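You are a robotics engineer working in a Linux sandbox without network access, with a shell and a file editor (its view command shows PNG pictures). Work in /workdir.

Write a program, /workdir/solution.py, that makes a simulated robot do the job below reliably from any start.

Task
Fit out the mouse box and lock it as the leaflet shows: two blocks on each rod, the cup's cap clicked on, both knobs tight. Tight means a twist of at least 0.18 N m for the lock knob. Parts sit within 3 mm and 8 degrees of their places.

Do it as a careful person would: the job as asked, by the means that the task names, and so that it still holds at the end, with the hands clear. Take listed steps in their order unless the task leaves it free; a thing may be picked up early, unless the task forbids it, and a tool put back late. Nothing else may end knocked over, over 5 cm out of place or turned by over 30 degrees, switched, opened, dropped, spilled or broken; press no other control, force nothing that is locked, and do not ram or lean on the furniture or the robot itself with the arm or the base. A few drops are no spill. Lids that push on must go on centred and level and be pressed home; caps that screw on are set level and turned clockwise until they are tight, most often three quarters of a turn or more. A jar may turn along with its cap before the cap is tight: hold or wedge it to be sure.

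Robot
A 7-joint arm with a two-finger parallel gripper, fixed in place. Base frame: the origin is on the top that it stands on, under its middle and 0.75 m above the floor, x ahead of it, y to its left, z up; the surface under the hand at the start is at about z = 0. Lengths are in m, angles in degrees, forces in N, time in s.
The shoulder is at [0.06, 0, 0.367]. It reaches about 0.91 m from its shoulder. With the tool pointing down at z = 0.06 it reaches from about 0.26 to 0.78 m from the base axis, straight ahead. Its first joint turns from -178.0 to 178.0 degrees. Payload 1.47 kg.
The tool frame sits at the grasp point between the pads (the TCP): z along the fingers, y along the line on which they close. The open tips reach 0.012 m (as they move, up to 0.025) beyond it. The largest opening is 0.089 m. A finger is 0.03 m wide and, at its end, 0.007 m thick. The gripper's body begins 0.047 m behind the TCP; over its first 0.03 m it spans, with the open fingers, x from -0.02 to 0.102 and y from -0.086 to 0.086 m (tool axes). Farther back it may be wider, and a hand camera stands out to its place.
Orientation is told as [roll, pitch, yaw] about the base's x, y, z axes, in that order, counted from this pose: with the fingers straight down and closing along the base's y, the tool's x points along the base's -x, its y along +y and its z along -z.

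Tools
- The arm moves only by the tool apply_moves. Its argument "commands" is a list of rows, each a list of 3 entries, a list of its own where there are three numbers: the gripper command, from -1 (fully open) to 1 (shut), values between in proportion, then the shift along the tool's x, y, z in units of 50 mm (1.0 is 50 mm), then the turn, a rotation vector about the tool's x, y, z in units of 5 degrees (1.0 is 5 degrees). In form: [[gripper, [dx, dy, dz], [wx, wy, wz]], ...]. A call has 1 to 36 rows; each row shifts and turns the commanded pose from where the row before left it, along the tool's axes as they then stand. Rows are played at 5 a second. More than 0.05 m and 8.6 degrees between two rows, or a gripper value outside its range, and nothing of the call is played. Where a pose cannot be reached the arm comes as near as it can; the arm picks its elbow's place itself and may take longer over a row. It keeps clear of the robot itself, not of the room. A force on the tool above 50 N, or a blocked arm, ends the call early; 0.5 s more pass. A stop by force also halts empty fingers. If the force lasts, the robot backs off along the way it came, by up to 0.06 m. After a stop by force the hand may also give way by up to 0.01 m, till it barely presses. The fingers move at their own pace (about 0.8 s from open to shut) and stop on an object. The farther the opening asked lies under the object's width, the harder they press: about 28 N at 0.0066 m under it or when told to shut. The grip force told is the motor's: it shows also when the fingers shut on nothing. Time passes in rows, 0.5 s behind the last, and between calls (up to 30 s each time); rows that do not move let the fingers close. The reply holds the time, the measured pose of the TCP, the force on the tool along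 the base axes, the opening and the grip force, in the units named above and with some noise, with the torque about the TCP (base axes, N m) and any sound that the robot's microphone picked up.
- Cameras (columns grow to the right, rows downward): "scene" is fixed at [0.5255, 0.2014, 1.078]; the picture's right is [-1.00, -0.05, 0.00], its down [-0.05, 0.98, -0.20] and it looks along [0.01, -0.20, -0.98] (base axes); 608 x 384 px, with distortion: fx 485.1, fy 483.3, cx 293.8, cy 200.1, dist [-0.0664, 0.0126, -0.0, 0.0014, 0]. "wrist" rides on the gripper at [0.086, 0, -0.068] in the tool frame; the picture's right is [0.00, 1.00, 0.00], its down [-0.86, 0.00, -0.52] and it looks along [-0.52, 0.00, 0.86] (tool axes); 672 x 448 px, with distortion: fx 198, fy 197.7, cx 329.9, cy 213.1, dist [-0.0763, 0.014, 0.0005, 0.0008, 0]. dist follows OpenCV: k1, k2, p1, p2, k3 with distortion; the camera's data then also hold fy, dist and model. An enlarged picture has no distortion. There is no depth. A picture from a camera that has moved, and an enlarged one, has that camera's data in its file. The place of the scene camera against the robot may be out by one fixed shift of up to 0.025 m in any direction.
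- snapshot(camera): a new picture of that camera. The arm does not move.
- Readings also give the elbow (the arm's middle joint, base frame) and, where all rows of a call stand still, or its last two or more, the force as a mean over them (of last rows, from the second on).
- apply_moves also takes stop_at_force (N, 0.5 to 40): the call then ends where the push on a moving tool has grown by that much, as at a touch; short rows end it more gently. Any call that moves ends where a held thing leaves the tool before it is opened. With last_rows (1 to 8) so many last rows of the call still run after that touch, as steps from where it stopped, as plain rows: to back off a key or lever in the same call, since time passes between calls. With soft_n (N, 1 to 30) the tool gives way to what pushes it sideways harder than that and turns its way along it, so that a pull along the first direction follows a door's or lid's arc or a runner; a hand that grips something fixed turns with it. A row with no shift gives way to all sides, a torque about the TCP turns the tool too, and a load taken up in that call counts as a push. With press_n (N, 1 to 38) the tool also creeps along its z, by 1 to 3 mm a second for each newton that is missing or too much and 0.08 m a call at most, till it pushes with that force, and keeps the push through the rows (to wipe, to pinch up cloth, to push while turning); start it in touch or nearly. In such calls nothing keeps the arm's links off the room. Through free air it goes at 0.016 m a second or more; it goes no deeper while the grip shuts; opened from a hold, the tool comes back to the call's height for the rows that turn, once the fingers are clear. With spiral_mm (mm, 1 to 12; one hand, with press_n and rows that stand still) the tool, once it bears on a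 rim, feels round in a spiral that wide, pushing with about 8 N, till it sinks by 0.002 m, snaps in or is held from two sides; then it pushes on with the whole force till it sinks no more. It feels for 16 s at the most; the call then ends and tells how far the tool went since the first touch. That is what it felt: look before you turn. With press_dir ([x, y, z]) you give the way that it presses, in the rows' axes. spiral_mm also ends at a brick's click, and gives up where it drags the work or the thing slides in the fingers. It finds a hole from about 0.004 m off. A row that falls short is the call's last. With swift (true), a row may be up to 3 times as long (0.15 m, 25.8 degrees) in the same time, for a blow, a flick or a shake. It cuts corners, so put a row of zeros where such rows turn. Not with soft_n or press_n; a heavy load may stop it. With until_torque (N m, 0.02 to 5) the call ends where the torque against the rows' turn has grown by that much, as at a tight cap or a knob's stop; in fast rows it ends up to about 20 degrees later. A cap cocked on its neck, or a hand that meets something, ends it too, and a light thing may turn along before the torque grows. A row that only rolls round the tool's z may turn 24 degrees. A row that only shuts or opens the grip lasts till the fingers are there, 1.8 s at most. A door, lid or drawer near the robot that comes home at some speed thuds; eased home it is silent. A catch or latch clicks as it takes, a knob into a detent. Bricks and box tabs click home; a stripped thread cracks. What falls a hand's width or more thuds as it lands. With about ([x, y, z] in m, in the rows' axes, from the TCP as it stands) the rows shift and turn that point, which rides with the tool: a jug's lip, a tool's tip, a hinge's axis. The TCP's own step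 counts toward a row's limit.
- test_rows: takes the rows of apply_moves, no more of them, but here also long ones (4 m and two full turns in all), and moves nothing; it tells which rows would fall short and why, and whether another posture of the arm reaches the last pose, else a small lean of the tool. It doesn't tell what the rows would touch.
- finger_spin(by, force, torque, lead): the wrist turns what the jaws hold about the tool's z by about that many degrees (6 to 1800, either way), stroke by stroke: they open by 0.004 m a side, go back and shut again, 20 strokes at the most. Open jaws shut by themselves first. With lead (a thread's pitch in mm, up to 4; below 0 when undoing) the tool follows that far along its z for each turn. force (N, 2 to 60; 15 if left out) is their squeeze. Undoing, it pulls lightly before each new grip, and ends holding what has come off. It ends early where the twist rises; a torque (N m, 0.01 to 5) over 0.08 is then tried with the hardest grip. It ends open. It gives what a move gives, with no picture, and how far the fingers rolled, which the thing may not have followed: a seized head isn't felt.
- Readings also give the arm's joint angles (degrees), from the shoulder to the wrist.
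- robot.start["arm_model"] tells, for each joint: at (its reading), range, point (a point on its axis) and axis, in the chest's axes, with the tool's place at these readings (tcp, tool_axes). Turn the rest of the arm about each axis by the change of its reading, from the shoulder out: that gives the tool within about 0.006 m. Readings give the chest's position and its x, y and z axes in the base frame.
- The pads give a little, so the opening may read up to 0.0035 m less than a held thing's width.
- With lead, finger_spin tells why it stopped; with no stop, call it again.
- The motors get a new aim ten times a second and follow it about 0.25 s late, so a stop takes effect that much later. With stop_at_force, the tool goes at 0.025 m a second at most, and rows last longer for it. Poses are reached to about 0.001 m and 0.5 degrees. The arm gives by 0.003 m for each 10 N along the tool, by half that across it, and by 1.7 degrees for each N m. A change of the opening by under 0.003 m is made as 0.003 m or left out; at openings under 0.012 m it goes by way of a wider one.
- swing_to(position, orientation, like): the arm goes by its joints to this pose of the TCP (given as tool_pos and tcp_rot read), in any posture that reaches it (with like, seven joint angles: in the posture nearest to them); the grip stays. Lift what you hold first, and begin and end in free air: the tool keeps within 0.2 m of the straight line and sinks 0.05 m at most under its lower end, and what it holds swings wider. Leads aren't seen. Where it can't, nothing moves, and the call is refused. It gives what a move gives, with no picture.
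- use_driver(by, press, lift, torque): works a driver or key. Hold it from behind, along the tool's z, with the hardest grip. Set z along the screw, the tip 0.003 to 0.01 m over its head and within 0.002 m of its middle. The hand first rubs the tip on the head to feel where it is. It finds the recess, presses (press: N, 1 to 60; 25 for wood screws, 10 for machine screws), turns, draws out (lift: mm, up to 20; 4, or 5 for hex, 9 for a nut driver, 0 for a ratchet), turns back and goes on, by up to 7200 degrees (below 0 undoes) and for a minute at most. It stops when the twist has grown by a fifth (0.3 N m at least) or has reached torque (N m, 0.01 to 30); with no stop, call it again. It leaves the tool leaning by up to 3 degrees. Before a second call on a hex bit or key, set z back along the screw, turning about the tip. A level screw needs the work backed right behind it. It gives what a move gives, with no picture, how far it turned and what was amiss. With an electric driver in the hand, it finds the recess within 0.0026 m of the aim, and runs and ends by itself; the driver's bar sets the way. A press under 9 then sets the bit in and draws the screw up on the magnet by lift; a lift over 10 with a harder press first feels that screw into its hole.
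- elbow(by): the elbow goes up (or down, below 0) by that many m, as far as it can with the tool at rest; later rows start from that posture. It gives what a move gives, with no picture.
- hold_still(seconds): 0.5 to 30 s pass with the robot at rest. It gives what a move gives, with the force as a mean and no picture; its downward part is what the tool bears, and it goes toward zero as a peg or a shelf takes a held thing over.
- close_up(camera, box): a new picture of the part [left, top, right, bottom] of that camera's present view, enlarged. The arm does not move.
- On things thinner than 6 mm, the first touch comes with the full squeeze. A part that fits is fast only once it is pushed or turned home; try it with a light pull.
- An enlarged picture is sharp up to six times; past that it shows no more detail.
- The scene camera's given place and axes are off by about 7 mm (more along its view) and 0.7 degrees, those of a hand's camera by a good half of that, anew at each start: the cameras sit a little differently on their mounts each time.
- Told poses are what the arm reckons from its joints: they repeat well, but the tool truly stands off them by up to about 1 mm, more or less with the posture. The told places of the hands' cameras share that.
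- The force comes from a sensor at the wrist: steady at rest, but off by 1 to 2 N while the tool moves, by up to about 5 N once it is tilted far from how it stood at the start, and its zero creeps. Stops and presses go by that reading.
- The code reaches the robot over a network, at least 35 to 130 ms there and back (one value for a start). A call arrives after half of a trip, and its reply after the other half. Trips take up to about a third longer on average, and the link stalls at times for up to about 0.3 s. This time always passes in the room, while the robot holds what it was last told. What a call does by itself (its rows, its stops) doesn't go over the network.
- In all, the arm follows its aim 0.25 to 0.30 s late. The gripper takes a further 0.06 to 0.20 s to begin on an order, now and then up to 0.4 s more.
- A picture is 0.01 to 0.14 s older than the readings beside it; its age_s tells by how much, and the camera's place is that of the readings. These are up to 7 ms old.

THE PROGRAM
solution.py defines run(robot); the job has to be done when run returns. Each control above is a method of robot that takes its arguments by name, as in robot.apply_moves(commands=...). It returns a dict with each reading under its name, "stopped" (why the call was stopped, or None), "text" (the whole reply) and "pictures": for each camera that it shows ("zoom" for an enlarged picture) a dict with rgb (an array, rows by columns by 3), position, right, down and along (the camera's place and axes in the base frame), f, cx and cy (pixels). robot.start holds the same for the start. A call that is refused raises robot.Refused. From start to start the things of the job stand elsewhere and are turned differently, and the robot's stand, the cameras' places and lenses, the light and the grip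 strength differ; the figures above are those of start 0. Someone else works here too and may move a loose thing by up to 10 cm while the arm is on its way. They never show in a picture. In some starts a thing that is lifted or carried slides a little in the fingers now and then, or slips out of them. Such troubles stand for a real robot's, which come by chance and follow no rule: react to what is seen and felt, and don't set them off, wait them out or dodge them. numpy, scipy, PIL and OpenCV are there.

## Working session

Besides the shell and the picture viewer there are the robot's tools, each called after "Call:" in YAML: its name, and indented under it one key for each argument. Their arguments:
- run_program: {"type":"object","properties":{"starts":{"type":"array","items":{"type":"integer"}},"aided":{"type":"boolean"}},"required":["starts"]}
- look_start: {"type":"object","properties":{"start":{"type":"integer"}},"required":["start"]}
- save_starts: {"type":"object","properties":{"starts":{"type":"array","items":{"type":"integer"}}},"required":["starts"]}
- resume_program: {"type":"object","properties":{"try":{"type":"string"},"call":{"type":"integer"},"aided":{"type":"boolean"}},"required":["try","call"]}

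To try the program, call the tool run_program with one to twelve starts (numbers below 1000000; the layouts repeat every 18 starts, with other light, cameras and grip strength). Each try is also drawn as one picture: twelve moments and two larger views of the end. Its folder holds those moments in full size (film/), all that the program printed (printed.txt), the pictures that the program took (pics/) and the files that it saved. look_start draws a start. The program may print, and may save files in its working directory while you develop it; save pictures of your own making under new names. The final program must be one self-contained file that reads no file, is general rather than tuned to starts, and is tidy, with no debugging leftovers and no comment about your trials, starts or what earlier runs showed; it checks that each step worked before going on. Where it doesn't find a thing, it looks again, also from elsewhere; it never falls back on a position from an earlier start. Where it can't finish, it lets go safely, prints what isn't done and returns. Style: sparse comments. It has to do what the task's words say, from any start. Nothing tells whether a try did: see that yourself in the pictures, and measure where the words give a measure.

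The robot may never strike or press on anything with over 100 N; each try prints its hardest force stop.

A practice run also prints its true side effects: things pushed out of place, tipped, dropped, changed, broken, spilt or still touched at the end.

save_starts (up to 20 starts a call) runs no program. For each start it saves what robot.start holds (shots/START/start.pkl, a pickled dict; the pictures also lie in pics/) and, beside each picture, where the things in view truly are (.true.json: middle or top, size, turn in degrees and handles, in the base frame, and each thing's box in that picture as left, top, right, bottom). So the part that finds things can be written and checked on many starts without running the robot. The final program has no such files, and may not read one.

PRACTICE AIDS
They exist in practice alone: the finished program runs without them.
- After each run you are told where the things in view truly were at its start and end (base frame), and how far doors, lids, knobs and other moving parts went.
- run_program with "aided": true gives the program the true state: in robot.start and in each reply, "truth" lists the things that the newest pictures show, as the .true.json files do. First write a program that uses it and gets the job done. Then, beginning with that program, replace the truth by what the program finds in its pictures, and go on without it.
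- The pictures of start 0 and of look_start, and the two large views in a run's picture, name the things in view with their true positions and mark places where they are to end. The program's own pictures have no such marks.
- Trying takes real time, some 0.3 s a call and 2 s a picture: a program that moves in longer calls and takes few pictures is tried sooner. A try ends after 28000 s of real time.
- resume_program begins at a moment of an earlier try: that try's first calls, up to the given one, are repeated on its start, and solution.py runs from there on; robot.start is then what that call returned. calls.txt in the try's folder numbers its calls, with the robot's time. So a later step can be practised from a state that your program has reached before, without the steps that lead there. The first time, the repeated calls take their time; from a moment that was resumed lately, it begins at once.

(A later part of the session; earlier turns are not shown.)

```bash
cd /workdir; sed -n 1,400p dev/src/60_job.py
```

```text
# ---------------------------------------------------------------- the job

TILES = np.array([(x, y, 0.01) for i, x in enumerate((0.29, 0.1, -0.1, -0.29)) for y in (-0.03, 0.14)[::(-1) ** i]])
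SIGHT = turn(-16 * EY) @ UP  # the line of sight, in the tool frame, that the open fingers leave most room around
HOVER = 0.022
DEAREST = 28  # the highest cost of a carry
FOUND = 0.5  # the least quality of a part that is found again
SNUG, TIGHT = 0.23, 0.33  # N m: the twist that has to be felt on a knob, and that of the last nip
UPRIGHT, SIDEWAYS, UPSIDE_DOWN = (3, 0, 0), (11, 90, 90), (16, 180, 180)  # a detour's cost, the tilt when let go and when at rest
LAYINGS = {BAFFLE: [SIDEWAYS], ROD: [SIDEWAYS], BLOCK: [UPRIGHT, (4.5, 35, 0), SIDEWAYS], LID: [UPRIGHT],
           **{kind: [UPRIGHT, (4.5, tipped, 0), SIDEWAYS, UPSIDE_DOWN] for kind, tipped in ((CUP, 28), (CAP, 50), (KNOB, 15))}}


@dataclass
class Plan:
    cost: float
    part: Body
    grip: Grip
    seat: Seat
    start: Approach
    goal: Approach

    @property
    def pick(self):
        return self.start.stand(self.grip)


def overlaps(body, others):
    def meets(other):
        distance, widths = apart(body.at, other.at), min(body.kind.size[:2]) + min(other.kind.size[:2])
        beside = distance < 0.3 * widths + 0.003 and abs(body.at[2] - other.at[2]) < 0.01
        return beside or body.kind is other.kind and distance < body.kind.size[0] / 2

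    return any(map(meets, others))


def resting_in(body, kind):
    """A body of another kind on the same foot: a holder's part, or a part's holder."""
    foot = body.at - body.axis * body.kind.size[2] / 2
    return Body(kind, rigid(swing(body.axis, UP) @ body.pose[:3, :3], foot + kind.size[2] / 2 * UP))


class Job:
    def __init__(self, robot):
        self.robot, self.arm = robot, Arm(robot)
        self.box, self.bare = Body(BOX, np.eye(4)), None
        self.parts, self.fixtures, self.doubts = [], [], []
        self.held, self.in_hand, self.width = None, None, 0.0
        self.driven, self.surveyed, self.checked = set(), False, False
        self.just_found, self.lid_rest, self.misses = None, None, []
        self.faults = Trouble, robot.Refused, np.linalg.LinAlgError, cv2.error

    # ---- what is known

    def seats(self):
        return [replace(seat, pose=self.box.pose @ seat.pose) for seat in leaflet()]

    def sitter(self, seat):
        return next((part for part in self.parts if part is not self.held and seat.holds(part)), None)

    def loose(self, kind):
        seats = self.seats()
        return [part for part in self.parts if part.kind is kind and not any(seat.holds(part) for seat in seats)]

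    def on_box(self, body):
        x, y, z = apply(inverse(self.box.pose), body.at)
        return abs(x) < 0.13 and abs(y) < 0.07 and z > 0.028

    def anchor(self, body):
        """What a body moves with: the box, or the bench."""
        return self.box if self.on_box(body) else Body(BOX, np.eye(4))

    def missed(self, body):
        """The tool's poses in earlier vain tries at a body that lay the same way."""
        return [tool for other, tool in self.misses if other.kind is body.kind and alike(body, other, 0.006, 12)]

    def relief(self, *without):
        bodies = [self.box, *self.fixtures, *self.parts]
        return self.bare.plus([body.cloud for body in bodies if body not in without and body is not self.held])

    def holders(self, kind):
        """Seats in the empty holders for a kind of part."""
        others = [part for part in self.parts if part is not self.held]
        return [Seat(kind, resting_in(body, kind).pose, body.kind.size[2], body.kind) for body in self.fixtures
                if body.kind is HOLDERS.get(kind) and all(apart(part.at, body.at) > 0.015 for part in others)]

    def free_spot(self, relief):
        """The roomiest place on the board where the hand can also lean aside, and the direction to that side."""
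        spots = slab(*(BOARD + np.array([1, -1, 1, -1]) * 0.035), BOARD_TOP, 0.015)
        bare = (relief.heights < BOARD_TOP + MM).astype(np.uint8)
        room = cv2.distanceTransform(bare, cv2.DIST_L2, 5).ravel()[relief.cells(spots)] * MM
        aside, leaning = unit(np.cross(UP, spots - self.arm.base[:3, 3])), np.full(len(spots), 8.0)
        for side in (aside, -aside):
            x, z = unit(side + UP), unit(side - UP)
            tools = np.array([*map(rigid, np.stack([x, np.cross(z, x), z], -1), spots + 0.01 * UP - 0.025 * z)])
            costs = self.arm.strain(tools[:, :3, 3], tools[:, :3, :3]) + crowding(tools, hand_points(0.05)[::5], relief)
            leaning = np.minimum(leaning, costs)
        best = np.argmax(room.clip(0, 0.08) - 0.008 * leaning - 0.02 * apart(spots, self.box.at))
        return spots[best], aside[best]

    # ---- moving and looking

    def route(self, goal, start=None, in_hand=None):
        """The way to a pose: high with an empty hand, low and slow with a load."""
        start = self.arm.tool if start is None else start
        if in_hand is None:
            points = np.vstack([hand_points(gap)[::5] for gap in (FULL_GAP, 0.045, 0)])
            return self.arm.route(start, goal, self.relief(), points, 0.025, 0.06, 0.04)
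        cloud = in_hand.cloud
        points = np.vstack([hand_points(0.04)[::4], in_hand.hull, cloud[::len(cloud) // 400]])
        return self.arm.route(start, goal, self.relief(), points, 0.016, 0.025, 0.02)

    def go(self, goal):
        for last in (self.held, True):
            stopped = self.arm.follow(self.route(goal, in_hand=self.in_hand))
            self.check_hold()
            error = inverse(goal) @ self.arm.tool
            there = not stopped and np.linalg.norm(error[:3, 3]) < 0.005 and np.linalg.norm(turn_vector(error[:3, :3])) < 3
            if there and (last or not self.arm.flipped):
                return self.arm.raise_elbow()
            if last:
                raise Trouble(f'the arm was stopped: {stopped}' if stopped else 'the arm fell short')
            self.arm.unwind()

    def view(self, point, distance, half, direction=-UP):
        """Takes the empty hand to where the camera sees a point from about a direction, and looks."""
        arm, relief = self.arm, self.relief()
        if arm.flipped:
            arm.unwind()
        angles = grid(span(-40, 40, 8), span(-24, 24, 8), range(0, 360, 15))
        R = Rotation.from_euler('yxz', angles, degrees=True).as_matrix() @ TOOL_DOWN
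        at = point - R @ (distance * SIGHT + arm.camera[:3, 3])
        costs = (angle(R @ SIGHT, direction) / 10) ** 2 + (angle(R[..., 2], -UP) / 40) ** 2 + (angles[:, 1] / 20) ** 2
        costs += arm.strain(at, R)
        arm.opening = FULL_GAP
        for _ in range(8):
            i = costs.argmin()
            goal = rigid(R[i], at[i])
            goal = moved(goal, max(0, relief.shortfall(apply(goal, hand_points(FULL_GAP)), 10) + 0.012) * UP)
            if arm.reaches(self.route(goal)):
                self.go(goal)
                return arm.look(point, half)
            costs[(R * R[i]).sum((1, 2)) > 2.8] = np.inf
        raise Trouble('no viewpoint is in reach')

    def stand_over(self, point, gap, without):
        """The best upright pose with the fingertips at a point."""
        tools = np.array([rigid(turn(yaw * UP) @ TOOL_DOWN, point + tip_reach(gap) * UP) for yaw in range(0, 360, 10)])
        costs = crowding(tools, hand_points(gap), self.relief(*without)).clip(0, 5)
        return tools[np.argmin(costs + self.arm.strain(tools[:, :3, 3], tools[:, :3, :3]))]

    # ---- finding things

    def find_box(self):
        arm, level = self.arm, Relief.level(0)
        arm.base, self.parts, self.fixtures, self.doubts = np.eye(4), [], [], []
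        arm.shift(max(0.0, 0.36 - arm.tool[2, 3]) * UP, 0.04)
        height, width = self.robot.start['pictures']['scene']['rgb'].shape[:2]
        guess = spot_box(View(self.robot.close_up(camera='scene', box=[0, 0, width, height])['pictures']['zoom'], arm.base))
        sweep = [turn(bearing * UP) @ EX * 0.55 for bearing in (0, 35, -35, 70, -70)]
        for target in sweep if guess is None else [guess[:3, 3], *sweep]:
            arm.base = np.eye(4)
            at = unit(target) * np.clip(apart(target, 0) - 0.09, 0.35, 0.6) + 0.35 * UP
            arm.follow(arm.route(arm.tool, rigid(arm.rolled(at, -UP, 0), at), level, hand_points(FULL_GAP)[::20], 0, 0.32, 0.04))
            arm.raise_elbow()
            rough = spot_box(arm.look())
            if rough is not None and self.survey_box(rough):
                return
        raise Missing('the box was not found')

    def survey_box(self, rough):
        """Looks at the box from all round, which also calibrates the camera, and lays the bench frame under it."""
        arm, views = self.arm, []
        arm.base, arm.mount[:], self.box.pose = inverse(rough), np.eye(4), np.eye(4)
        self.bare = Relief.bare(arm.base)
        for roll, lean in ((0, 0), (90, 0), (90, 30), (0, 30), (-90, 30), (-90, 0)):
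            at = (0.175 if lean else 0.16) * UP
            self.go(rigid(arm.rolled(at, -UP, roll) @ turn(lean * EY), at))
            views.append(arm.look(0.07 * UP, 0.095 if roll else 0.13))
        for _ in range(3):
            quality = calibrate(self.box, views, self.bare, arm.mount)
        if quality < 0.6:
            return False
        bench = rigid(turn(turn_vector(self.box.pose[:3, :3]) * UP), self.box.at)
        arm.base, self.box.pose = inverse(bench) @ arm.base, inverse(bench) @ self.box.pose
        self.bare = Relief.bare(arm.base)
        self.fixtures = [Body(STUD, self.box.pose @ rigid(at=(s * STUD_X, 0, STUD_TOP - STUD.size[2] / 2))) for s in (1, -1)]
        return True

    def track_box(self, view):
        """Measures the box in a view, which cancels the arm's own error there; what is on the box moves with it."""
        level = rigid(turn(turn_vector(self.box.pose[:3, :3]) * UP), self.box.at * [1, 1, 0])
        box, relief = Body(BOX, level), self.relief()
        quality = fit(box, [view], relief, (1.5, 1.5, 0.7), (0.1, 0.1, 0.3), (2, 1, 0.6))
        if quality < 0.55:
            box.pose = level
            slide_to_edges(box, [view], relief, (12, 12, 0), 1.5, (-3, 0, 3))
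            quality = fit(box, [view], relief, (1.5, 1.5, 0.7), (0.1, 0.1, 1), (2, 1, 0.6))
        if quality < 0.55:
            box.pose = level
            quality = home_in(box, [self.arm.look(held=self.held)], self.bare, (110, 110, 0), range(-30, 31, 3))
        if quality >= 0.55:
            change = box.pose @ inverse(self.box.pose)
            for body in [body for body in self.parts + self.fixtures if self.on_box(body) and body is not self.held] + [self.box]:
                body.pose = change @ body.pose

    def survey(self):
        """Finds the parts that stand on the board, and the holders."""
        views = [self.view(centre, 0.3, 0.14) for centre in TILES]
        for kind, count in ((LID, 1), (BAFFLE, 2), (BLOCK, 4), (CAP, 1), (KNOB, 2), (CUP, 1), (ROD_HOLDER, 2)):
            leads, doubts, relief = [], [], self.relief()

            def free(at):
                alone = relief.under(at, int(0.4 * min(kind.size[:2]) / MM) + 5 * (not kind.colour)) < BOARD_TOP + MM
                return alone & (bool(kind.colour) | (relief.under(at) > 0))

            for centre, view in zip(TILES, views):
                search = Search(kind, [view], relief, self.parts + self.fixtures, centre, 0.15)
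                R, at = search.flat()
                found = search.best(R[free(at)], at[free(at)], True, count + 1)
                leads += [(quality + search.merit(body), quality, body)
                          for quality, body in found if quality > 0.3 and free(body.at)]
            for _, quality, body in sorted(leads, key=lambda lead: -lead[0]):
                if count and len(doubts) < 6 and not overlaps(body, self.parts + self.fixtures + doubts):
                    plain = kind.colour and kind is not BAFFLE and quality > kind.sure + 0.1
                    if plain or self.verify(body) and not overlaps(body, self.parts + self.fixtures):
                        self.note(resting_in(body, ROD) if kind is ROD_HOLDER else body)
                        count -= 1
                    else:
                        doubts.append(body)
            self.doubts += doubts
        self.surveyed = True

    def verify(self, body):
        """Takes a close, slanting look at something that seemed to be there."""
        half = body.kind.size.max() / 2 + 0.03
        view = self.view(body.top, max(0.18, 2 * half), half, self.sight_lines(body)[0])
        if body.kind is ROD_HOLDER:
            return self.refit(body, view, 3) > 0.4 and self.refit(resting_in(body, ROD), view, 0) > 0.5
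        return self.refit(body, view, 15 if body.kind is BAFFLE else 3) > body.kind.sure

    def slant(self, point, heading, lean):
        """A line of sight that leans from the vertical; at heading 0 it runs toward the robot."""
        toward_base = np.degrees(np.arctan2(*(self.arm.base[1::-1, 3] - point[1::-1])))
        return turn((toward_base + heading) * UP) @ turn(-lean * EY) @ -UP

    def open_slants(self, point, headings):
        """Slanting lines of sight near some headings, turned aside where something hides the point."""
        relief, around, slants = self.relief(), disc(*point, 0.0125, 0.005), []
        options = np.array([self.slant(point, heading, 24) for heading in range(0, 360, 15)])
        costs = np.array([relief.hides(around, point - 0.19 * option).mean() for option in options])
        for heading in headings:
            slants.append(options[np.argmin(costs + angle(options, self.slant(point, heading, 24)) / 110)])
            costs += angle(options, slants[-1]) < 20
        return slants

    def sight_lines(self, body):
        """Two good directions to see a standing body from."""
        if body.kind is not BAFFLE:
            return self.slant(body.at, 0, 15), self.slant(body.at, 120, 15)
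        normal = body.pose[:3, 1] * np.sign(body.pose[:3, 1] @ (self.box.at + 0.1 * EY - body.at))
        return -UP - 0.45 * normal, 0.45 * normal - UP

    def note(self, part):
        """Keeps a part in mind, and the holder that it must be standing in."""
        self.parts.append(part)
        if part.kind is LID and part.tilt < 3 and part.at[2] < 0.01:
            self.lid_rest = part.pose
        holders = [body for body in self.fixtures if body.kind is HOLDERS.get(part.kind)]
        standing = part.kind in HOLDERS and part.tilt < 8 and part.at[2] < 0.035
        if standing and len(holders) < 2 and all(apart(part.at, body.at) > 0.015 for body in holders):
            self.fixtures.append(resting_in(part, HOLDERS[part.kind]))

    def ground(self, point):
        """Where a small part would lie under a point."""
        return np.r_[point[:2], min(self.relief().under(point, 5), FLOOR) + 0.01]

    def inspect(self, lost, point, radius, top, headings):
        """Looks for a part near a point from three more sides; returns the best match's quality and body."""
        kind, views, relief = lost.kind, [top], self.relief()
        half = radius + kind.size.max() / 2
        for direction in self.open_slants(point, headings):
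            with contextlib.suppress(Trouble):
                views.append(self.view(point, max(0.19, 2 * half), half, direction))
        if len(views) < 3:
            return 0, None
        known = [part for part in self.parts if part.kind is kind]
        seats = [seat for seat in self.seats() + self.holders(kind)
                 if seat.kind is kind and apart(seat.at, point) < half and not self.sitter(seat)]
        found = Search(kind, views, relief, self.parts + self.fixtures, point, radius).anyhow(seats)
        stacked = [Body(kind, seat.pose) for seat in seats if any(apart(part.at, seat.at) < 0.01 for part in known)]
        found += [(fit(body, views, relief, (0.5, 0.5, 0.1), 0.1, (2, 1, 0.6)) - 0.07, body) for body in stacked]
        found = [lead for lead in found if not any(alike(lead[1], part, 0.01, 20) for part in known)]
        return max(found, key=lambda lead: lead[0] + 0.06 * lead[1].axis @ lost.axis, default=(0, None))

    def make_out(self, lost, point, radius, top):
        """The part if it is near a point, else None. A doubtful match gets a closer look from other sides."""
        quality, body = self.inspect(lost, point, radius, top, (-60, 180, 60))
        if abs(quality - FOUND) < 0.11:
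            second, other = self.inspect(lost, body.at, 0.025, top, (120, 0, -120))
            if second > FOUND + 0.11:
                return other
            quality = (quality + second) / 2 if other and apart(other.at, body.at) < 0.01 else 0
        return body if quality > FOUND else None

    def sightings(self, lost, aslant):
        """Yields what looks like a lost part: close by first, then in the box and all over the board."""
        places = [(apply(self.box.pose, side * 0.055 * EX), 0.09, 0.085) for side in (1, -1)]
        places = sorted(places + [(tile, 0.14, 0) for tile in TILES], key=lambda place: apart(place[0], lost.near))
        tried = []
        for centre, radius, closely in [(lost.near, 0.14, 0.06), *places]:
            centre = self.ground(centre)
            direction = self.open_slants(centre, [120])[0] if aslant else -UP
            try:
                top = self.view(centre, np.clip(2.1 * radius, 0.2, 0.36), radius + 0.01, direction)
            except Trouble:
                continue
            found = Search(lost.kind, [top], self.relief(), self.parts + self.fixtures, centre, radius).anyhow()
            leads = [(body.at, 0.045) for quality, body in found if quality > 0.3 and on_board(body.at - 0.02 * EY, 0.045)]
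            for point, reach in leads[:3] + [(centre, closely)] * bool(closely):
                if point is centre or all(apart(point, other) > 0.02 for other in tried):
                    tried.append(point)
                    if body := self.make_out(lost, self.ground(point) if point[2] < 0.06 else point, reach, top):
                        yield body

    def hunt(self, lost):
        """Finds a part that is not where it was. A colourless match that was missed twice is the last resort."""
        for aslant in (False, True):
            doubtful = None
            for body in self.sightings(lost, aslant):
                if body.kind.colour or len(self.missed(body)) < 2:
                    break
                doubtful = doubtful or body
            else:
                body = doubtful
            if body:
                self.just_found = body
                return self.note(body)
        raise Missing(f'the {lost.kind.name} was not found')

    def refit(self, part, view, reach):
        """Corrects a resting part's pose from a view; returns how well it matches."""
        relief = self.relief(part)
        slide_to_edges(part, [view], relief, (reach, reach, 0), 1.2, (-3, 0, 3) if not part.kind.round else (0,))
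        sway = {ROD: 1.0, BAFFLE: 0.2}.get(part.kind, 0.1)
        return fit(part, [view], relief, *(((3, 3, 0.5), (sway, sway, 2)) if part.tilt < 3 else ((1, 1, 0.3), 1)))

    # ---- planning a carry

    def plan(self, part, seat):
        """The cheapest carry to the seat, or else to a place where the part can be gripped anew."""
        relief, (grips, ways) = self.relief(part), grips_of(part.kind)
        start = Approach(self.arm, part.kind, part.pose, relief, ways)
        for tool in self.missed(part):
            start.rule_out(tool, ways)
        best = Plan(DEAREST, part, None, None, start, None)
        for detour, stop in [(0, seat), *self.stops(part, relief)]:
            if detour < best.cost:
                goal = Approach(self.arm, part.kind, stop.pose, relief, ways, stop.headings)
                cost, grip = best_grip(grips, start, goal, best.cost - detour)
                if grip:
                    best = Plan(cost + detour, part, grip, stop, start, goal)
        return best

    def stops(self, part, relief):
        """Other ways for a part to rest off the box, each with the cost of the detour. Set down tipped, it falls upright."""
        kind, held, (spot, aside) = part.kind, part is self.held, self.free_spot(relief)
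        if kind is LID and self.lid_rest is not None:
            return [(3, Seat(LID, self.lid_rest, headings=(0, 180)))] * int(held or apart(self.lid_rest[:3, 3], part.at) > 0.05)
        stops = [(3, holder) for holder in self.holders(kind) if held or apart(holder.at, part.at) > 0.02 or part.tilt > 10]
        for detour, tilt, settled in LAYINGS[kind]:
            R = swing(EY, aside) @ turn(tilt * EX)
            similar = abs(settled - part.tilt) < 20 and (tilt != 90 or abs(part.axis @ aside) > 0.9)
            if held or apart(spot, part.at) > 0.05 or not similar:
                headings = (-15, 0, 15, 165, 180, 195) if tilt == 90 else (0,) if kind.round and not tilt else range(0, 360, 15)
                stops.append((detour, Seat(kind, rigid(R, spot - (kind.hull @ R[2]).min() * UP), headings=headings)))
        return stops

    def reachable(self, plan):
        """Has the arm test a plan, and changes the plan till it passes."""
        grips, ways = grips_of(plan.part.kind)
        for _ in range(8):
            if plan.grip is None:
                break
            pick, place = plan.pick.tool, plan.goal.stand(plan.grip).tool
            there = self.route(pick)
            if self.arm.reaches(there + self.route(place, pick, Body(plan.part.kind, inverse(plan.grip.hand)))):
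                return plan
            if self.arm.reaches(there):
                plan.goal.rule_out(place, ways)
            else:
                plan.start.rule_out(pick, ways)
            plan.grip = best_grip(grips, plan.start, plan.goal, DEAREST)[1]
        if plan.part is self.just_found:
            self.drag(plan.part)
        self.lose(plan.part, 'could not be gripped where it lay')

    def drag(self, part):
        """Slides a part that is hemmed in to a better place, under the closed fingertips."""
```

```bash
cd /workdir; sed -n 400,760p dev/src/60_job.py
```

```text
        """Slides a part that is hemmed in to a better place, under the closed fingertips."""
        arm = self.arm
        for tool, change in plan_drags(arm, part, self.relief(part))[5 * len(self.missed(part)):][:12]:
            above = moved(tool, 0.06 * UP)
            if arm.reaches(self.route(above) + [tool] + line(tool, change @ tool, 0.02)):
                arm.opening = 0
                self.go(above)
                arm.settle(moved(tool, 0.012 * UP))
                arm.shift(-0.024 * UP, 0.002, stop_at_force=3)
                arm.bear_down([arm.tool] * 3, 3.5)
                arm.bear_down(line(arm.tool, change @ arm.tool, 0.003, 4), 3.5, stop_at_force=12)
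                arm.shift(0.07 * UP)
                self.misses.append((Body(part.kind, part.pose), tool))
                part.pose = change @ part.pose
                return

    # ---- handling

    def check_hold(self):
        if self.held and (self.arm.gap < self.width - 0.0036 or 'left the tool' in (self.arm.reading['stopped'] or '')):
            part, self.held, self.in_hand = self.held, None, None
            self.parts.remove(part)
            raise Lost(f'the {part.kind.name} slipped out', part.kind, self.arm.tool[:3, 3])

    def lose(self, part, why):
        self.parts.remove(part)
        raise Lost(f'the {part.kind.name} {why}', part.kind, part.at, part.axis * (not part.kind.either_way_up))

    def fetch(self, part, seat):
        """Picks a part up; returns the plan that its grip was chosen for."""
        arm, kind, half = self.arm, part.kind, part.kind.size.max() / 2 + 0.02
        plan = self.reachable(self.plan(part, seat))
        for _ in range(0 if part is self.just_found else 3):
            pick, before = plan.pick, part.pose
            arm.opening = max(pick.opening, 0.04)
            self.go(moved(pick.tool, (0.09 if kind is LID else 0.05) * UP))
            if self.refit(part, arm.look(part.at, half), 7) < (kind.sure if part.tilt < 3 else FOUND):
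                self.lose(part, 'is not where it was')
            plan = self.reachable(self.plan(part, seat))
            if np.linalg.norm(part.at - before[:3, 3]) < 0.008 and angle(plan.pick.tool[:3, 2], pick.tool[:3, 2]) < 20:
                break
        pick, width = plan.pick, plan.grip.width
        above = moved(pick.tool, 0.02 * way_out(pick.tool))
        arm.opening = pick.opening
        hover = moved(above, 0.025 * UP)
        if part is self.just_found or np.linalg.norm(turn_vector(hover[:3, :3].T @ arm.tool[:3, :3])) > 12:
            self.go(hover)
        self.just_found = None
        arm.settle(hover)
        arm.follow(line(hover, above, 0.005) + line(above, pick.tool, 0.003), stop_at_force=8)
        short = arm.tool[2, 3] - pick.tool[2, 3]
        if short < 0.003:
            if arm.reading['stopped']:
                arm.shift(0.0012 * UP)
            arm.grip(0)
            self.held, self.width = part, width
            self.in_hand = Body(kind, inverse(arm.tool) @ part.pose)
            screened = kind is ROD and part.tilt < 3  # the fingers hide most of it, and its holder has its colour
            if -0.0036 < arm.gap - width < 0.002 and (self.look_in_hand(arm.look(part.at, half, part), False) or screened):
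                arm.shift(0.016 * (part.axis if kind in (ROD, BAFFLE) and part.tilt < 35 else UP), 0.005)
                self.check_hold()
                return plan
            self.held, self.in_hand = None, None
            arm.grip(pick.opening)
        arm.follow(line(arm.tool, above, 0.01) + [hover])
        self.misses.append((Body(kind, plan.start.poses[0]), pick.tool))
        self.lose(part, 'was not between the fingers')

    def slid_poses(self, view, axes, thin):
        """Where the held part may have slid to in the fingers, each with how unlikely that is."""
        pose, pads = self.held.pose, apply(view.tool, 0.015 * UP)
        if thin:
            slides = np.outer(range(-18, 12, 2), way_out(view.tool))
        else:
            slides = grid(range(-12, 13, 4), [0], range(-12, 13, 3)) @ axes.T
            slides = slides[np.linalg.norm(slides, axis=1) < 14.5]
        return ([(0.06 + 0.002 * abs(slide[2]) + 0.008 * apart(slide, 0), moved(pose, slide * MM)) for slide in slides]
                + [(0.28, rigid(turn(by * axes[:, 1]), pads) @ moved(pose, -pads)) for by in (-14, -7, 7, 14)])

    def look_in_hand(self, view, may_have_slid):
        """Measures the held part, which shifts as the fingers close; tells whether it was made out."""
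        part, relief, side = self.held, self.relief(), view.tool[:3, 1]
        part.pose = view.tool @ self.in_hand.pose
        if len(contours(part, view, relief)[0]) < 20:
            return True
        thin = self.width < 0.01  # then its size does not tell its distance
        sight = unit(across(part.at - view.eye, side))
        axes, best = np.c_[sight, side, np.cross(sight, side)], (-1, part.pose)
        trials = [(0, part.pose)] + (self.slid_poses(view, axes, thin) if may_have_slid else [])
        for doubt, pose in sorted(trials, key=lambda trial: trial[0]):
            if best[0] < 0.95 - doubt:
                view.held = Body(part.kind, pose)
                shift = (0.3 if thin else 1.5 if doubt else 0.7, 1, 1)
                tilt = (3, 0.5, 3) if thin and doubt else (0.5, 1, 1.5) if doubt or not may_have_slid else 0.3
                reaches = (3, 2, 1.5, 1, 0.5) if thin and doubt else (2, 1.5, 1, 0.5)
                quality = fit(view.held, [view], relief, axes * shift, view.tool[:3, :3] * tilt, reaches) - doubt
                best = max(best, (quality, view.held.pose), key=lambda result: result[0])
        view.held = part
        if best[0] < 0.65 * part.kind.sure:
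            return False
        part.pose, self.in_hand.pose = best[1], inverse(view.tool) @ best[1]
        return True

    def deliver(self, plan):
        """Carries the held part to the plan's seat, sets it in and lets go."""
        arm, part, seat = self.arm, self.held, plan.seat
        place = plan.goal.stand(plan.grip)
        lie = max(plan.goal.poses, key=lambda pose: (pose * (place.tool @ self.in_hand.pose))[:3, :3].sum())
        anchor = self.anchor(seat)
        lie = inverse(anchor.pose) @ lie

        def goal():
            return anchor.pose @ lie @ inverse(self.in_hand.pose)

        for spiral in (4, 5, 7, 7):
            self.go(moved(goal(), (seat.entry + HOVER) * UP))
            view = arm.look(apply(arm.tool, self.in_hand.at) - 0.01 * UP, part.kind.size.max() / 2 + 0.035, part)
            if not self.look_in_hand(view, True) and seat.entry:
                raise Trouble(f'the {part.kind.name} cannot be made out in the hand')
            if anchor is self.box and part.kind not in (LID, KNOB):
                self.track_box(view)
            if apart(goal()[:3, 3], arm.tool[:3, 3]) < 0.015:
                mouth = self.mouth(seat, view, apply(goal(), self.in_hand.at))
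                if self.set_down(seat, moved(goal(), mouth * (seat.guide is not ROD)), mouth * (seat.guide is ROD), spiral):
                    break
                arm.shift(max(0.0, goal()[2, 3] + seat.entry + HOVER - arm.tool[2, 3]) * UP, 0.01)
                self.check_hold()
        else:
            raise Trouble(f'the {part.kind.name} does not go in')
        self.let_go(place.opening)
        if not seat.entry:
            self.lose(part, 'was set down to be gripped anew')
        pose = anchor.pose @ lie
        self.confirm(part, moved(pose, np.clip(part.at[2] - pose[2, 3], 0.5 * seat.proud, 1.5 * seat.proud) * UP))

    def mouth(self, seat, view, centre):
        """How far the top of the seat's guide lies off the seat's middle."""
        bodies = self.parts + self.fixtures
        guide = next((body for body in bodies if body.kind is seat.guide and apart(body.at, centre) < 0.01), None)
        if guide is None:
            return np.zeros(3)
        if guide.kind in (STUD, CUP, ROD_HOLDER):
            trial = Body(guide.kind, guide.pose)
            if fit(trial, [view], self.relief(guide), (1.5, 1.5, 0.3), 0.1, (2, 1, 0.6)) > 0.5:
                guide.pose = trial.pose
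        return (guide.top - centre) * [1, 1, 0]

    def set_down(self, seat, goal, offset, spiral):
        """Lowers the held part by feel, entering with an offset; tells whether it went in."""
        arm, force = self.arm, 5 if seat.kind is ROD else 7
        above, entry, engaged = (moved(goal, offset + (seat.entry + height) * UP) for height in (0.016, 0.003, -0.004))
        deepest = moved(goal, -0.005 * UP)
        arm.settle(above, 0.01)
        self.check_hold()
        arm.follow(line(above, entry, 0.004) + line(entry, engaged, 0.002) + line(engaged, deepest, 0.003), stop_at_force=force)
        allowed = max(seat.proud + 0.0027, 0.35 * seat.entry) if seat.entry else 0.03
        early, gained, searched = arm.tool[2, 3] - goal[2, 3] - seat.entry, 1.0, False
        for _ in range(7):
            self.check_hold()
            height = arm.tool[2, 3] - goal[2, 3]
            if height <= allowed or searched and gained < 0.7 * MM:
                break
            if gained < 0.7 * MM:
                arm.bear_down([arm.tool] * 3, force + 3, spiral_mm=spiral)
                searched = True
            else:
                arm.shift(-(height + 0.005) * UP, 0.002, stop_at_force=force)
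            gained = height - (arm.tool[2, 3] - goal[2, 3])
        if arm.tool[2, 3] - goal[2, 3] <= allowed:
            return True
        if seat.kind is ROD and 0.002 < abs(early) < 0.012:  # the height of the touch tells how far it is from the camera
            sight = unit(self.in_hand.at - arm.camera[:3, 3])
            self.in_hand.pose = moved(self.in_hand.pose, sight * early / max(-arm.tool[2, :3] @ sight, 0.5))
        return False

    def let_go(self, opening):
        arm = self.arm
        self.held.pose = arm.tool @ self.in_hand.pose
        self.held, self.in_hand = None, None
        arm.grip(opening)
        clear = moved(arm.tool, 0.02 * way_out(arm.tool))
        arm.follow(line(arm.tool, clear, 0.01) + line(clear, moved(clear, 0.035 * UP), 0.02))

    def confirm(self, part, pose):
        """Checks by sight that a part sits in a pose. More views must speak for that than against it, for a rod two more."""
        arm, kind, at = self.arm, part.kind, pose[:3, 3]
        half, anchor, votes = kind.size.max() / 2 + 0.035, self.anchor(part), 0
        part.pose, pose = pose, inverse(anchor.pose) @ pose
        if arm.tool[2, 3] > 0.125:
            arm.grip(FULL_GAP)
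        in_view = kind is not BAFFLE and apart(arm.tool[:3, 3], at) < half + 0.01
        for direction in (None,) * int(in_view) + self.sight_lines(part):
            view = arm.look(at, half) if direction is None else self.view(at, max(0.18, 2 * half), half, direction)
            if anchor is self.box and kind not in (LID, KNOB):
                self.track_box(view)
            part.pose = anchor.pose @ pose
            seen = self.refit(part, view, 2) > kind.sure
            if kind is ROD:
                seen = Search(ROD, [view], self.relief(part), [], at, 0).quality(Body(ROD, part.pose), True) > FOUND
            votes += 1 if seen and apart(part.at, apply(anchor.pose, pose[:3, 3])) < 0.003 else -1
            if votes > (kind is ROD):
                return
        self.lose(part, 'is not where it was put')

    def fill(self, seat):
        loose = self.loose(seat.kind)
        if not loose:
            lead = next((body for body in self.doubts if body.kind is seat.kind), seat)
            raise Lost(f'no {seat.kind.name} is in sight', seat.kind, lead.at)
        self.arm.clicked &= seat.kind is not CAP
        part = min(loose, key=lambda part: self.plan(part, seat).cost - 30 * self.on_box(part) + apart(part.at, seat.at))
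        below = [other for other in self.parts if apart(other.at, seat.at) < 0.012]
        if part.kind is BLOCK and self.on_box(part) and [other.kind for other in below] == [ROD]:
            self.confirm(below[0], below[0].pose)  # the block may have fallen for want of its rod
        self.deliver(self.fetch(part, seat))

    def press(self, part, seat, forces):
        """Sets the closed fingertips on a part with each of some forces, and notes its height."""
        arm = self.arm
        below = [other for other in self.parts if apart(other.at, part.at) < 0.01]
        tool = self.stand_over(seat.at + part.kind.size[2] / 2 * UP, 0, below)
        self.go(moved(tool, 0.04 * UP))
        arm.grip(0)
        arm.settle(moved(tool, (seat.proud + 0.006) * UP))
        for force in forces:
            deepest = tool[:3, 3] - (0.004 + 0.0004 * force) * UP
            arm.shift(deepest - arm.tool[:3, 3], 0.002 if force > 5 else 0.001, stop_at_force=force)
            proud = arm.tool[2, 3] - tool[2, 3]
            arm.shift(0.006 * UP)
        arm.shift(0.05 * UP)
        part.pose = moved(part.pose, seat.at + proud * UP - part.at)

    def click_on(self, cap, seat):
        self.press(cap, seat, (30, 3))
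        self.confirm(cap, cap.pose)
        if not self.arm.clicked and cap.at[2] - seat.at[2] > 0.0005:
            raise Trouble('the cap did not click on')

    def tighten(self, knob, seat):
        arm = self.arm
        tool = self.stand_over(knob.top - 0.01 * UP, KNOB.size[0], [knob])
        arm.opening = KNOB.size[0] + 0.012
        self.go(moved(tool, 0.03 * UP))
        arm.settle(moved(tool, 0.02 * UP))
        arm.shift(-0.02 * UP, 0.004, stop_at_force=8)
        for _ in range(5):
            arm.reading = self.robot.finger_spin(by=1080, force=15, torque=SNUG, lead=1.0)
            if arm.reading['stopped']:
                break
        tight = 'twist' in (arm.reading['stopped'] or '')
        if tight:
            arm.reading = self.robot.finger_spin(by=40, force=15, torque=TIGHT, lead=1.0)
        arm.grip(KNOB.size[0] + 0.012)
        arm.shift(0.03 * UP)
        self.press(knob, seat, (3,))
        if not tight or knob.at[2] - seat.at[2] > 0.002:
            self.confirm(knob, knob.pose)
            raise Trouble('the knob is not tight')

    def check_inside(self):
        """A last look at what the lid will hide."""
        view = self.view(apply(self.box.pose, 0.06 * UP), 0.2, 0.09)
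        self.track_box(view)
        for part in [part for part in self.parts if self.on_box(part) and part.kind in (BAFFLE, BLOCK, CAP)]:
            covered = any(other.kind is BLOCK and apart(other.at, part.at) < 0.01 and other.at[2] > part.at[2]
                          for other in self.parts)
            if not covered and self.refit(Body(part.kind, part.pose), view, 2) < 0.45:
                self.confirm(part, part.pose)
        self.checked = True

    def open_seats(self):
        return [seat for seat in self.seats() if not self.sitter(seat) or seat.proud and self.sitter(seat) not in self.driven]

    def step(self, seat):
        part = self.sitter(seat)
        if self.arm.flipped:
            self.arm.unwind()
        if not self.surveyed:
            self.find_box()
            self.survey()
        elif part:
            (self.click_on if part.kind is CAP else self.tighten)(part, seat)
            self.driven.add(part)
        elif seat.kind is LID and not self.checked:
            self.check_inside()
        else:
            self.fill(seat)

    def put_down(self):
        """Sets whatever the hand holds in a holder or on a free spot, or failing that on what lies below."""
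        part, relief = self.held, self.relief()
        self.checked &= part.kind is not LID
        grip = Grip(inverse(self.in_hand.pose), self.width, 0.0, 0)
        goals = [(detour, stop, Approach(self.arm, part.kind, stop.pose, relief, grip.hand[None, :3, :3], stop.headings))
                 for detour, stop in self.stops(part, relief)]
        detour, stop, goal = min(goals, key=lambda goal: goal[0] + goal[2].stand(grip).cost)
        try:
            if goal.stand(grip).tool is not None:
                return self.deliver(Plan(detour, part, grip, stop, None, goal))
            self.go(moved(self.arm.tool, (stop.at - apply(self.arm.tool, self.in_hand.at)) * [1, 1, 0]))
        except Lost:
            raise
        except Trouble as trouble:
            print(trouble)
        self.arm.shift(-self.arm.tool[2, 3] * UP, 0.004, stop_at_force=5)
        self.check_hold()
        self.let_go(min(self.width + 0.012, FULL_GAP))
        self.lose(part, 'was put down')

    def recover(self, trouble):
        """Empties the hand and finds what has been lost; tells whether the job can go on."""
        lost = None
        for _ in range(5):
            print(trouble)
            if isinstance(trouble, Missing):
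                break
            lost = trouble if isinstance(trouble, Lost) else lost
            try:
                if self.held:
                    self.put_down()
                elif lost:
                    self.hunt(lost)
                return True
            except self.faults as another:
                trouble = another
        return False

    def work(self):
        """Takes the leaflet's steps in turn, as long as they make headway."""
        fewest, steps = len(self.seats()) + 1, 0
        while (seats := self.open_seats()) and steps < 14:
            fewest, steps = min(fewest, len(seats)), 1 if len(seats) < fewest else steps + 1
            try:
                self.step(seats[0])
            except self.faults as trouble:
                if not self.recover(trouble):
                    return

    def withdraw(self):
        arm = self.arm
        if self.held:
            arm.shift(-arm.tool[2, 3] * UP, 0.004, stop_at_force=5)
            self.let_go(min(self.width + 0.012, FULL_GAP))
        arm.shift(max(0.0, 0.25 - arm.tool[2, 3]) * UP, 0.03)
        arm.grip(FULL_GAP)


def run(robot):
    job = Job(robot)
    job.work()
    job.withdraw()
    left = [seat.kind.name for seat in job.open_seats()]
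    print('Not done: ' + ', '.join(left) if left else 'The box is fitted out and locked.')
```

```bash
cd /workdir; sed -n 190,200p runs/050_start97/calls.txt | cut -c1-400; ls runs/050_start97 runs/050_start97/film; cat dev/rv.py; cat dev/jb.py; sed -n 1,140p dev/src/20_models.py
```

```text
190 295.1 s apply_moves
191 298.2 s apply_moves
192 299.6 s apply_moves
193 299.7 s close_up
194 301.2 s apply_moves
195 303.7 s apply_moves
196 308.3 s apply_moves
197 308.4 s close_up
198 309.6 s apply_moves
199 310.5 s apply_moves
200 311.3 s apply_moves
runs/050_start97:
calls.txt
film
film.png
log.txt
pics
printed.txt
solution.py
views.pkl

runs/050_start97/film:
00_0s.png
01_23s.png
02_53s.png
03_78s.png
04_102s.png
05_129s.png
06_175s.png
07_221s.png
08_280s.png
09_354s.png
10_436s.png
11_527s.png
import sys; sys.path.insert(0,'/workdir/dev')
from lib import *; import pic,pickle,glob,time
np.set_printoptions(precision=2,suppress=True,linewidth=170)
KINDS={k.name:k for k in (BAFFLE,ROD,BLOCK,CUP,CAP,KNOB,LID,STUD,ROD_HOLDER,BAFFLE_HOLDER)}
NAMES={'baffle':BAFFLE,'bait rod':ROD,'bait block':BLOCK,'lure cup':CUP,'vented cap':CAP,'lock knob':KNOB,'box lid':LID}
class Run:
    def __init__(s,d):
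        s.d=d if d.startswith('/') else '/workdir/runs/'+d; s.V={v['n']:v for v in pickle.load(open(s.d+'/views.pkl','rb'))}
        fs=[f for f in sorted(glob.glob(s.d+'/pics/*_zoom.png'),key=lambda f:int(f.split('/')[-1].split('_')[0]))]; fs=fs[1:1+len(s.V)]
        for v,f in zip(s.V.values(),fs): v['file']=f
        s._bare=None
    def view(s,n):
        m=s.V[n]; v=View(pic.load(m['file']),m['base'],m['mount'],m['tool'],m['gap']); return v
    def bodies(s,n): return [Body(KINDS[k],p.copy()) for k,p,h in s.V[n]['parts'] if not h]
    def held(s,n):
        m=s.V[n]; return next((Body(KINDS[k],m['tool']@m['in_hand']) for k,p,h in m['parts'] if h),None)
    def bare(s,n):
        if s._bare is None: s._bare=Relief.bare(list(s.V.values())[-1]['base'])
        return s._bare
    def relief(s,n,bodies=None): return s.bare(n).plus([Body(BOX,s.V[n]['box']).cloud]+[b.cloud for b in (s.bodies(n) if bodies is None else bodies)])
    def truth(s,n,kind=None):
        m=s.V[n]; return [(NAMES[t['name']],apply(m['base'],t['centre'])-(.01*UP if t['name']=='box lid' else 0),t) for t in m['truth'] or [] if t['name'] in NAMES and kind in (None,NAMES[t['name']])]
    def by(s,name): return [n for n,v in s.V.items() if name in v['caller'][-2:]]
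def draw(v,bodies=(),relief=None,gam=.7,sc=1):
    im=cv2.resize((255*(v.rgb[:,:,::-1]/255.)**gam).astype(np.uint8),None,fx=sc,fy=sc,interpolation=cv2.INTER_CUBIC)
    for b in bodies:
        if b.kind.marks is None: continue
        P,_,rim=contours(b,v,relief or Relief(np.zeros(Relief.SHAPE,np.float32)-1))
        for u,r in zip(v.project(P),rim): cv2.circle(im,tuple(np.round((u+.5)*sc-.5).astype(int).tolist()),1,(255,0,255) if r else (0,255,255),-1)
    return im
def hits(v,b,rel,sc=2,w=300,h=900,gam=.7):
    im=draw(v,sc=sc,gam=gam); P,_,rim=contours(b,v,rel); Q,N,c=trace(b,v,rel,MM); ok=abs((N*(Q-v.eye)).sum(1))<max(.4*MM,1/v.scale(b.at))
    for pts,col in ((P,(0,0,255)),(Q[ok],(0,255,0))):
        for u in v.project(pts): cv2.circle(im,tuple(np.round((u+.5)*sc-.5).astype(int).tolist()),2,col,-1)
    u=(v.project(b.hull).max(0)+v.project(b.hull).min(0))/2*sc; im=np.pad(im,((900,900),(900,900),(0,0)))
    return im[int(u[1])+900-h//2:int(u[1])+900+h//2,int(u[0])+900-w//2:int(u[0])+900+w//2]
def sheet(ims,cols=3,w=560,out='/workdir/dev/out/a.png',labels=None):
    h=int(w*ims[0].shape[0]/ims[0].shape[1]); ims=[cv2.resize(i,(w,h),interpolation=cv2.INTER_AREA) for i in ims]
    for i,l in zip(ims,labels or []): cv2.putText(i,str(l),(5,20),0,.6,(0,255,0),2)
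    ims+=[ims[0]*0]*(-len(ims)%cols); cv2.imwrite(out,np.vstack([np.hstack(ims[i:i+cols]) for i in range(0,len(ims),cols)]))
if __name__=='__main__':
    r=Run(sys.argv[1]); ns=[int(a) for a in sys.argv[2:] if a.isdigit()]
    sheet([draw(r.view(n),(r.bodies(n)+[b for b in [r.held(n)] if b])*('plain' not in sys.argv)) for n in ns],min(3,len(ns)),labels=ns)
import sys; sys.path.insert(0,'/workdir/dev')
from rv import *
class R: Refused=KeyError
def job_at(run,n):
    r=Run(run); s=int(run.split('start')[1])%18; rb=R(); rb.start=pickle.load(open('/workdir/shots/%d/start.pkl'%s,'rb')); j=Job(rb)
    n=max(k for k in r.V if k<=n); m=r.V[n]; j.arm.base=m['base']; j.box.pose=m['box']; j.bare=Relief.bare(m['base'])
    b=r.bodies(n); j.parts=[x for x in b if x.kind not in (STUD,ROD_HOLDER,BAFFLE_HOLDER)]; j.fixtures=[x for x in b if x not in j.parts]
    return r,j

# ---------------------------------------------------------------- the kit

BOARD, BOARD_TOP = (-0.35, 0.35, -0.125, 0.215), 0.005
FLOOR, RIM = 0.031, 0.081
SLOT_X, SLOT_Y = 0.0648, 0.012
SOCKET_X, SOCKET_Y, SOCKET_TOP = 0.065, -0.030, 0.043
RING_Y, RING_TOP = -0.035, 0.039
STUD_X, STUD_TOP = 0.120, 0.097
LABEL = (-0.075, 0.075, 0.021, 0.0635)
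HANDLE = (-0.035, -0.0065, 0.002), (0.035, 0.0065, 0.022)


@dataclass
class Pinch:
    """Two opposite faces to grip. In its frame the fingers close along y, on a patch of x and z."""
    frame: np.ndarray
    width: float
    patch: tuple
    bite: float
    pitches: range
    lowest: float = -1.0


@dataclass(eq=False)
class Kind:
    """A model: convex pieces for the silhouette, marks for other edges, and a sketch and coloured core for searching."""
    name: str
    size: np.ndarray
    cloud: np.ndarray
    pieces: tuple = ()
    marks: np.ndarray = None
    sketch: np.ndarray = None
    core: np.ndarray = None
    colour: str = None
    pinches: tuple = ()
    round: bool = False
    either_way_up: bool = False
    sure: float = 0.5  # the share of its edges that must match
    rests: tuple = (0, 90)  # the tilts at which it rests on level ground

    def hull(self):
        return np.vstack(self.pieces)

    def symmetries(self):
        spins = range(0, 360, 10 if self.round else 180 if self.either_way_up else 360)
        flips = (0, 180) if self.either_way_up else (0,)
        return np.array([turn(spin * UP) @ turn(flip * EY) for flip in flips for spin in spins])


@dataclass(eq=False)
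class Body:
    kind: Kind
    pose: np.ndarray

    @property
    def at(self):
        return self.pose[:3, 3]

    @property
    def axis(self):
        flipped = self.kind.either_way_up and self.pose[2, 2] < 0
        return self.pose[:3, 2] * (-1 if flipped else 1)

    @property
    def top(self):
        return self.at + self.axis * self.kind.size[2] / 2

    @property
    def tilt(self):
        return angle(self.axis, UP)

    @property
    def cloud(self):
        return apply(self.pose, self.kind.cloud)

    @property
    def hull(self):
        return apply(self.pose, self.kind.hull)


def alike(a, b, distance, degrees):
    """Whether two bodies of one kind lie the same way."""
    turns = a.pose[:3, :3].T @ b.pose[:3, :3] @ a.kind.symmetries
    misses = angle(turns[..., 2], UP) if a.kind.round else np.linalg.norm(turn_vector(turns), axis=1)
    return np.linalg.norm(a.at - b.at) < distance and misses.min() < degrees


def round_kind(name, profiles, rings, bite=0, either_way_up=False, **more):
    """profiles: radius and height (mm) of the corners of each convex piece; rings: those of the circles on its faces."""
    profiles, rings = [np.array(profile) * MM for profile in profiles], np.array(rings) * MM
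    if either_way_up:
        profiles, rings = [np.vstack([profile, profile * [1, -1]]) for profile in profiles], np.vstack([rings, rings * [1, -1]])
    (r, h), cloud = abs(np.vstack(profiles)).max(0), []
    for radius, heights in ((profile[:, 0].max(), profile[:, 1]) for profile in profiles):
        cloud += [circle(0, 0, z, radius, int(radius * 9000))[:, :3] for z in span(heights.min(), heights.max(), 0.7 * MM)]
        cloud += [disc(0, 0, z, radius) for z in (heights.min(), heights.max())]
    pieces = tuple(np.vstack([circle(0, 0, z, radius)[:, :3] for radius, z in profile]) for profile in profiles)
    marks = np.vstack([circle(0, 0, z, radius, max(28, 12 + int(2 * radius / MM))) for radius, z in rings])
    wall = profiles[0][profiles[0][:, 0] == r, 1]
    step = (3 * np.pi * r + 2 * np.ptp(wall)) / 36
    near, far = (circle(0, 0, z, r, int(2 * np.pi * r / step))[:, :6] for z in (wall.max(), wall.min()))
    sides = grid([-r, r], [0], span(wall.min(), wall.max(), step), [0], [0], [1])
    sketch = np.pad(np.vstack([near, far[far[:, 1] > 0], sides]), ((0, 0), (0, 1)), constant_values=1)
    core = np.vstack([np.eye(3), -np.eye(3)]) * [r, r, h] * 0.7
    if h > 3 * r:  # a slender thing's sides must not run on past its ends
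        beyond = h + np.array([4, 8, 12]) * MM
        sketch = np.vstack([sketch, grid([-r, r], [0], np.r_[beyond, -beyond], [0], [0], [1], [-1.5])])
        core = np.outer(np.linspace(-0.85, 0.85, 7), h * UP)
    face = 0.7 * profiles[-1][:, 0].max()
    pitches = range(-90, 91, 10) if either_way_up else range(-180, 180, 10)
    pinches = (Pinch(np.eye(3), 2 * r, (0, wall.min(), wall.max()), bite * MM, pitches),
               *(Pinch(turn(s * EX), 2 * h, (face, -face, face), r, range(1)) for s in (90, -90)))
    return Kind(name, 2 * np.array([r, r, h]), np.vstack(cloud), pieces, marks, sketch, core, pinches=pinches,
                round=True, either_way_up=either_way_up, **more)


def baffle_kind():
    half = np.array([42, 2, 24.5]) * MM
    x, y, z = half
    hull = np.vstack([grid(*zip(-h, h)) for h in half - np.array([(0, 0, 2.5), (2.5, 1.3, 0)]) * MM])
    sketch = rectangle(-x, x, -z, z, 1, 7 * MM)[:, [0, 6, 1, 3, 5, 4, 8]]
    core = grid(np.linspace(-0.9 * x, 0.9 * x, 5), [0], [-0.85 * z, 0, 0.85 * z])
    pitches = range(-90, 91, 10)
    pinches = (Pinch(np.eye(3), 2 * y, (x, -z, z), 0.018, pitches), Pinch(turn(90 * UP), 2 * x, (y, -z, z), 0.018, pitches),
               Pinch(turn(90 * EX), 2 * z, (x, -y, y), 0.004, range(-30, 31, 10)))
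    return Kind('baffle', 2 * half, skin(-half, half, 0.7 * MM), (hull,), np.zeros((0, 9)), sketch, core, 'orange', pinches,
                either_way_up=True)


def lid_kind():
    half = np.array([132, 72, 2]) * MM
    (x, y, z), (hx, hy, top) = half, HANDLE[1]
    cloud = np.vstack([skin(-half, half, 0.7 * MM), skin(*HANDLE, 0.7 * MM)])
    marks = np.vstack([rectangle(*LABEL, z + 0.6 * MM, 5 * MM)] + [circle(s * STUD_X, 0, z, 3.8 * MM, 16) for s in (1, -1)])
    sketch = np.vstack([rectangle(-x, x, -y, y, z, 0.025), rectangle(*LABEL, z, 0.02)])[:, [0, 1, 2, 3, 4, 5, 8]]
    core = grid(np.linspace(-0.07, 0.07, 8), [0.025, 0.061], [z])
    pinches = tuple(Pinch(turn(heading * UP), 2 * long, (short, z, top), 0.012, range(-50, 51, 5), z + 3 * MM)
```

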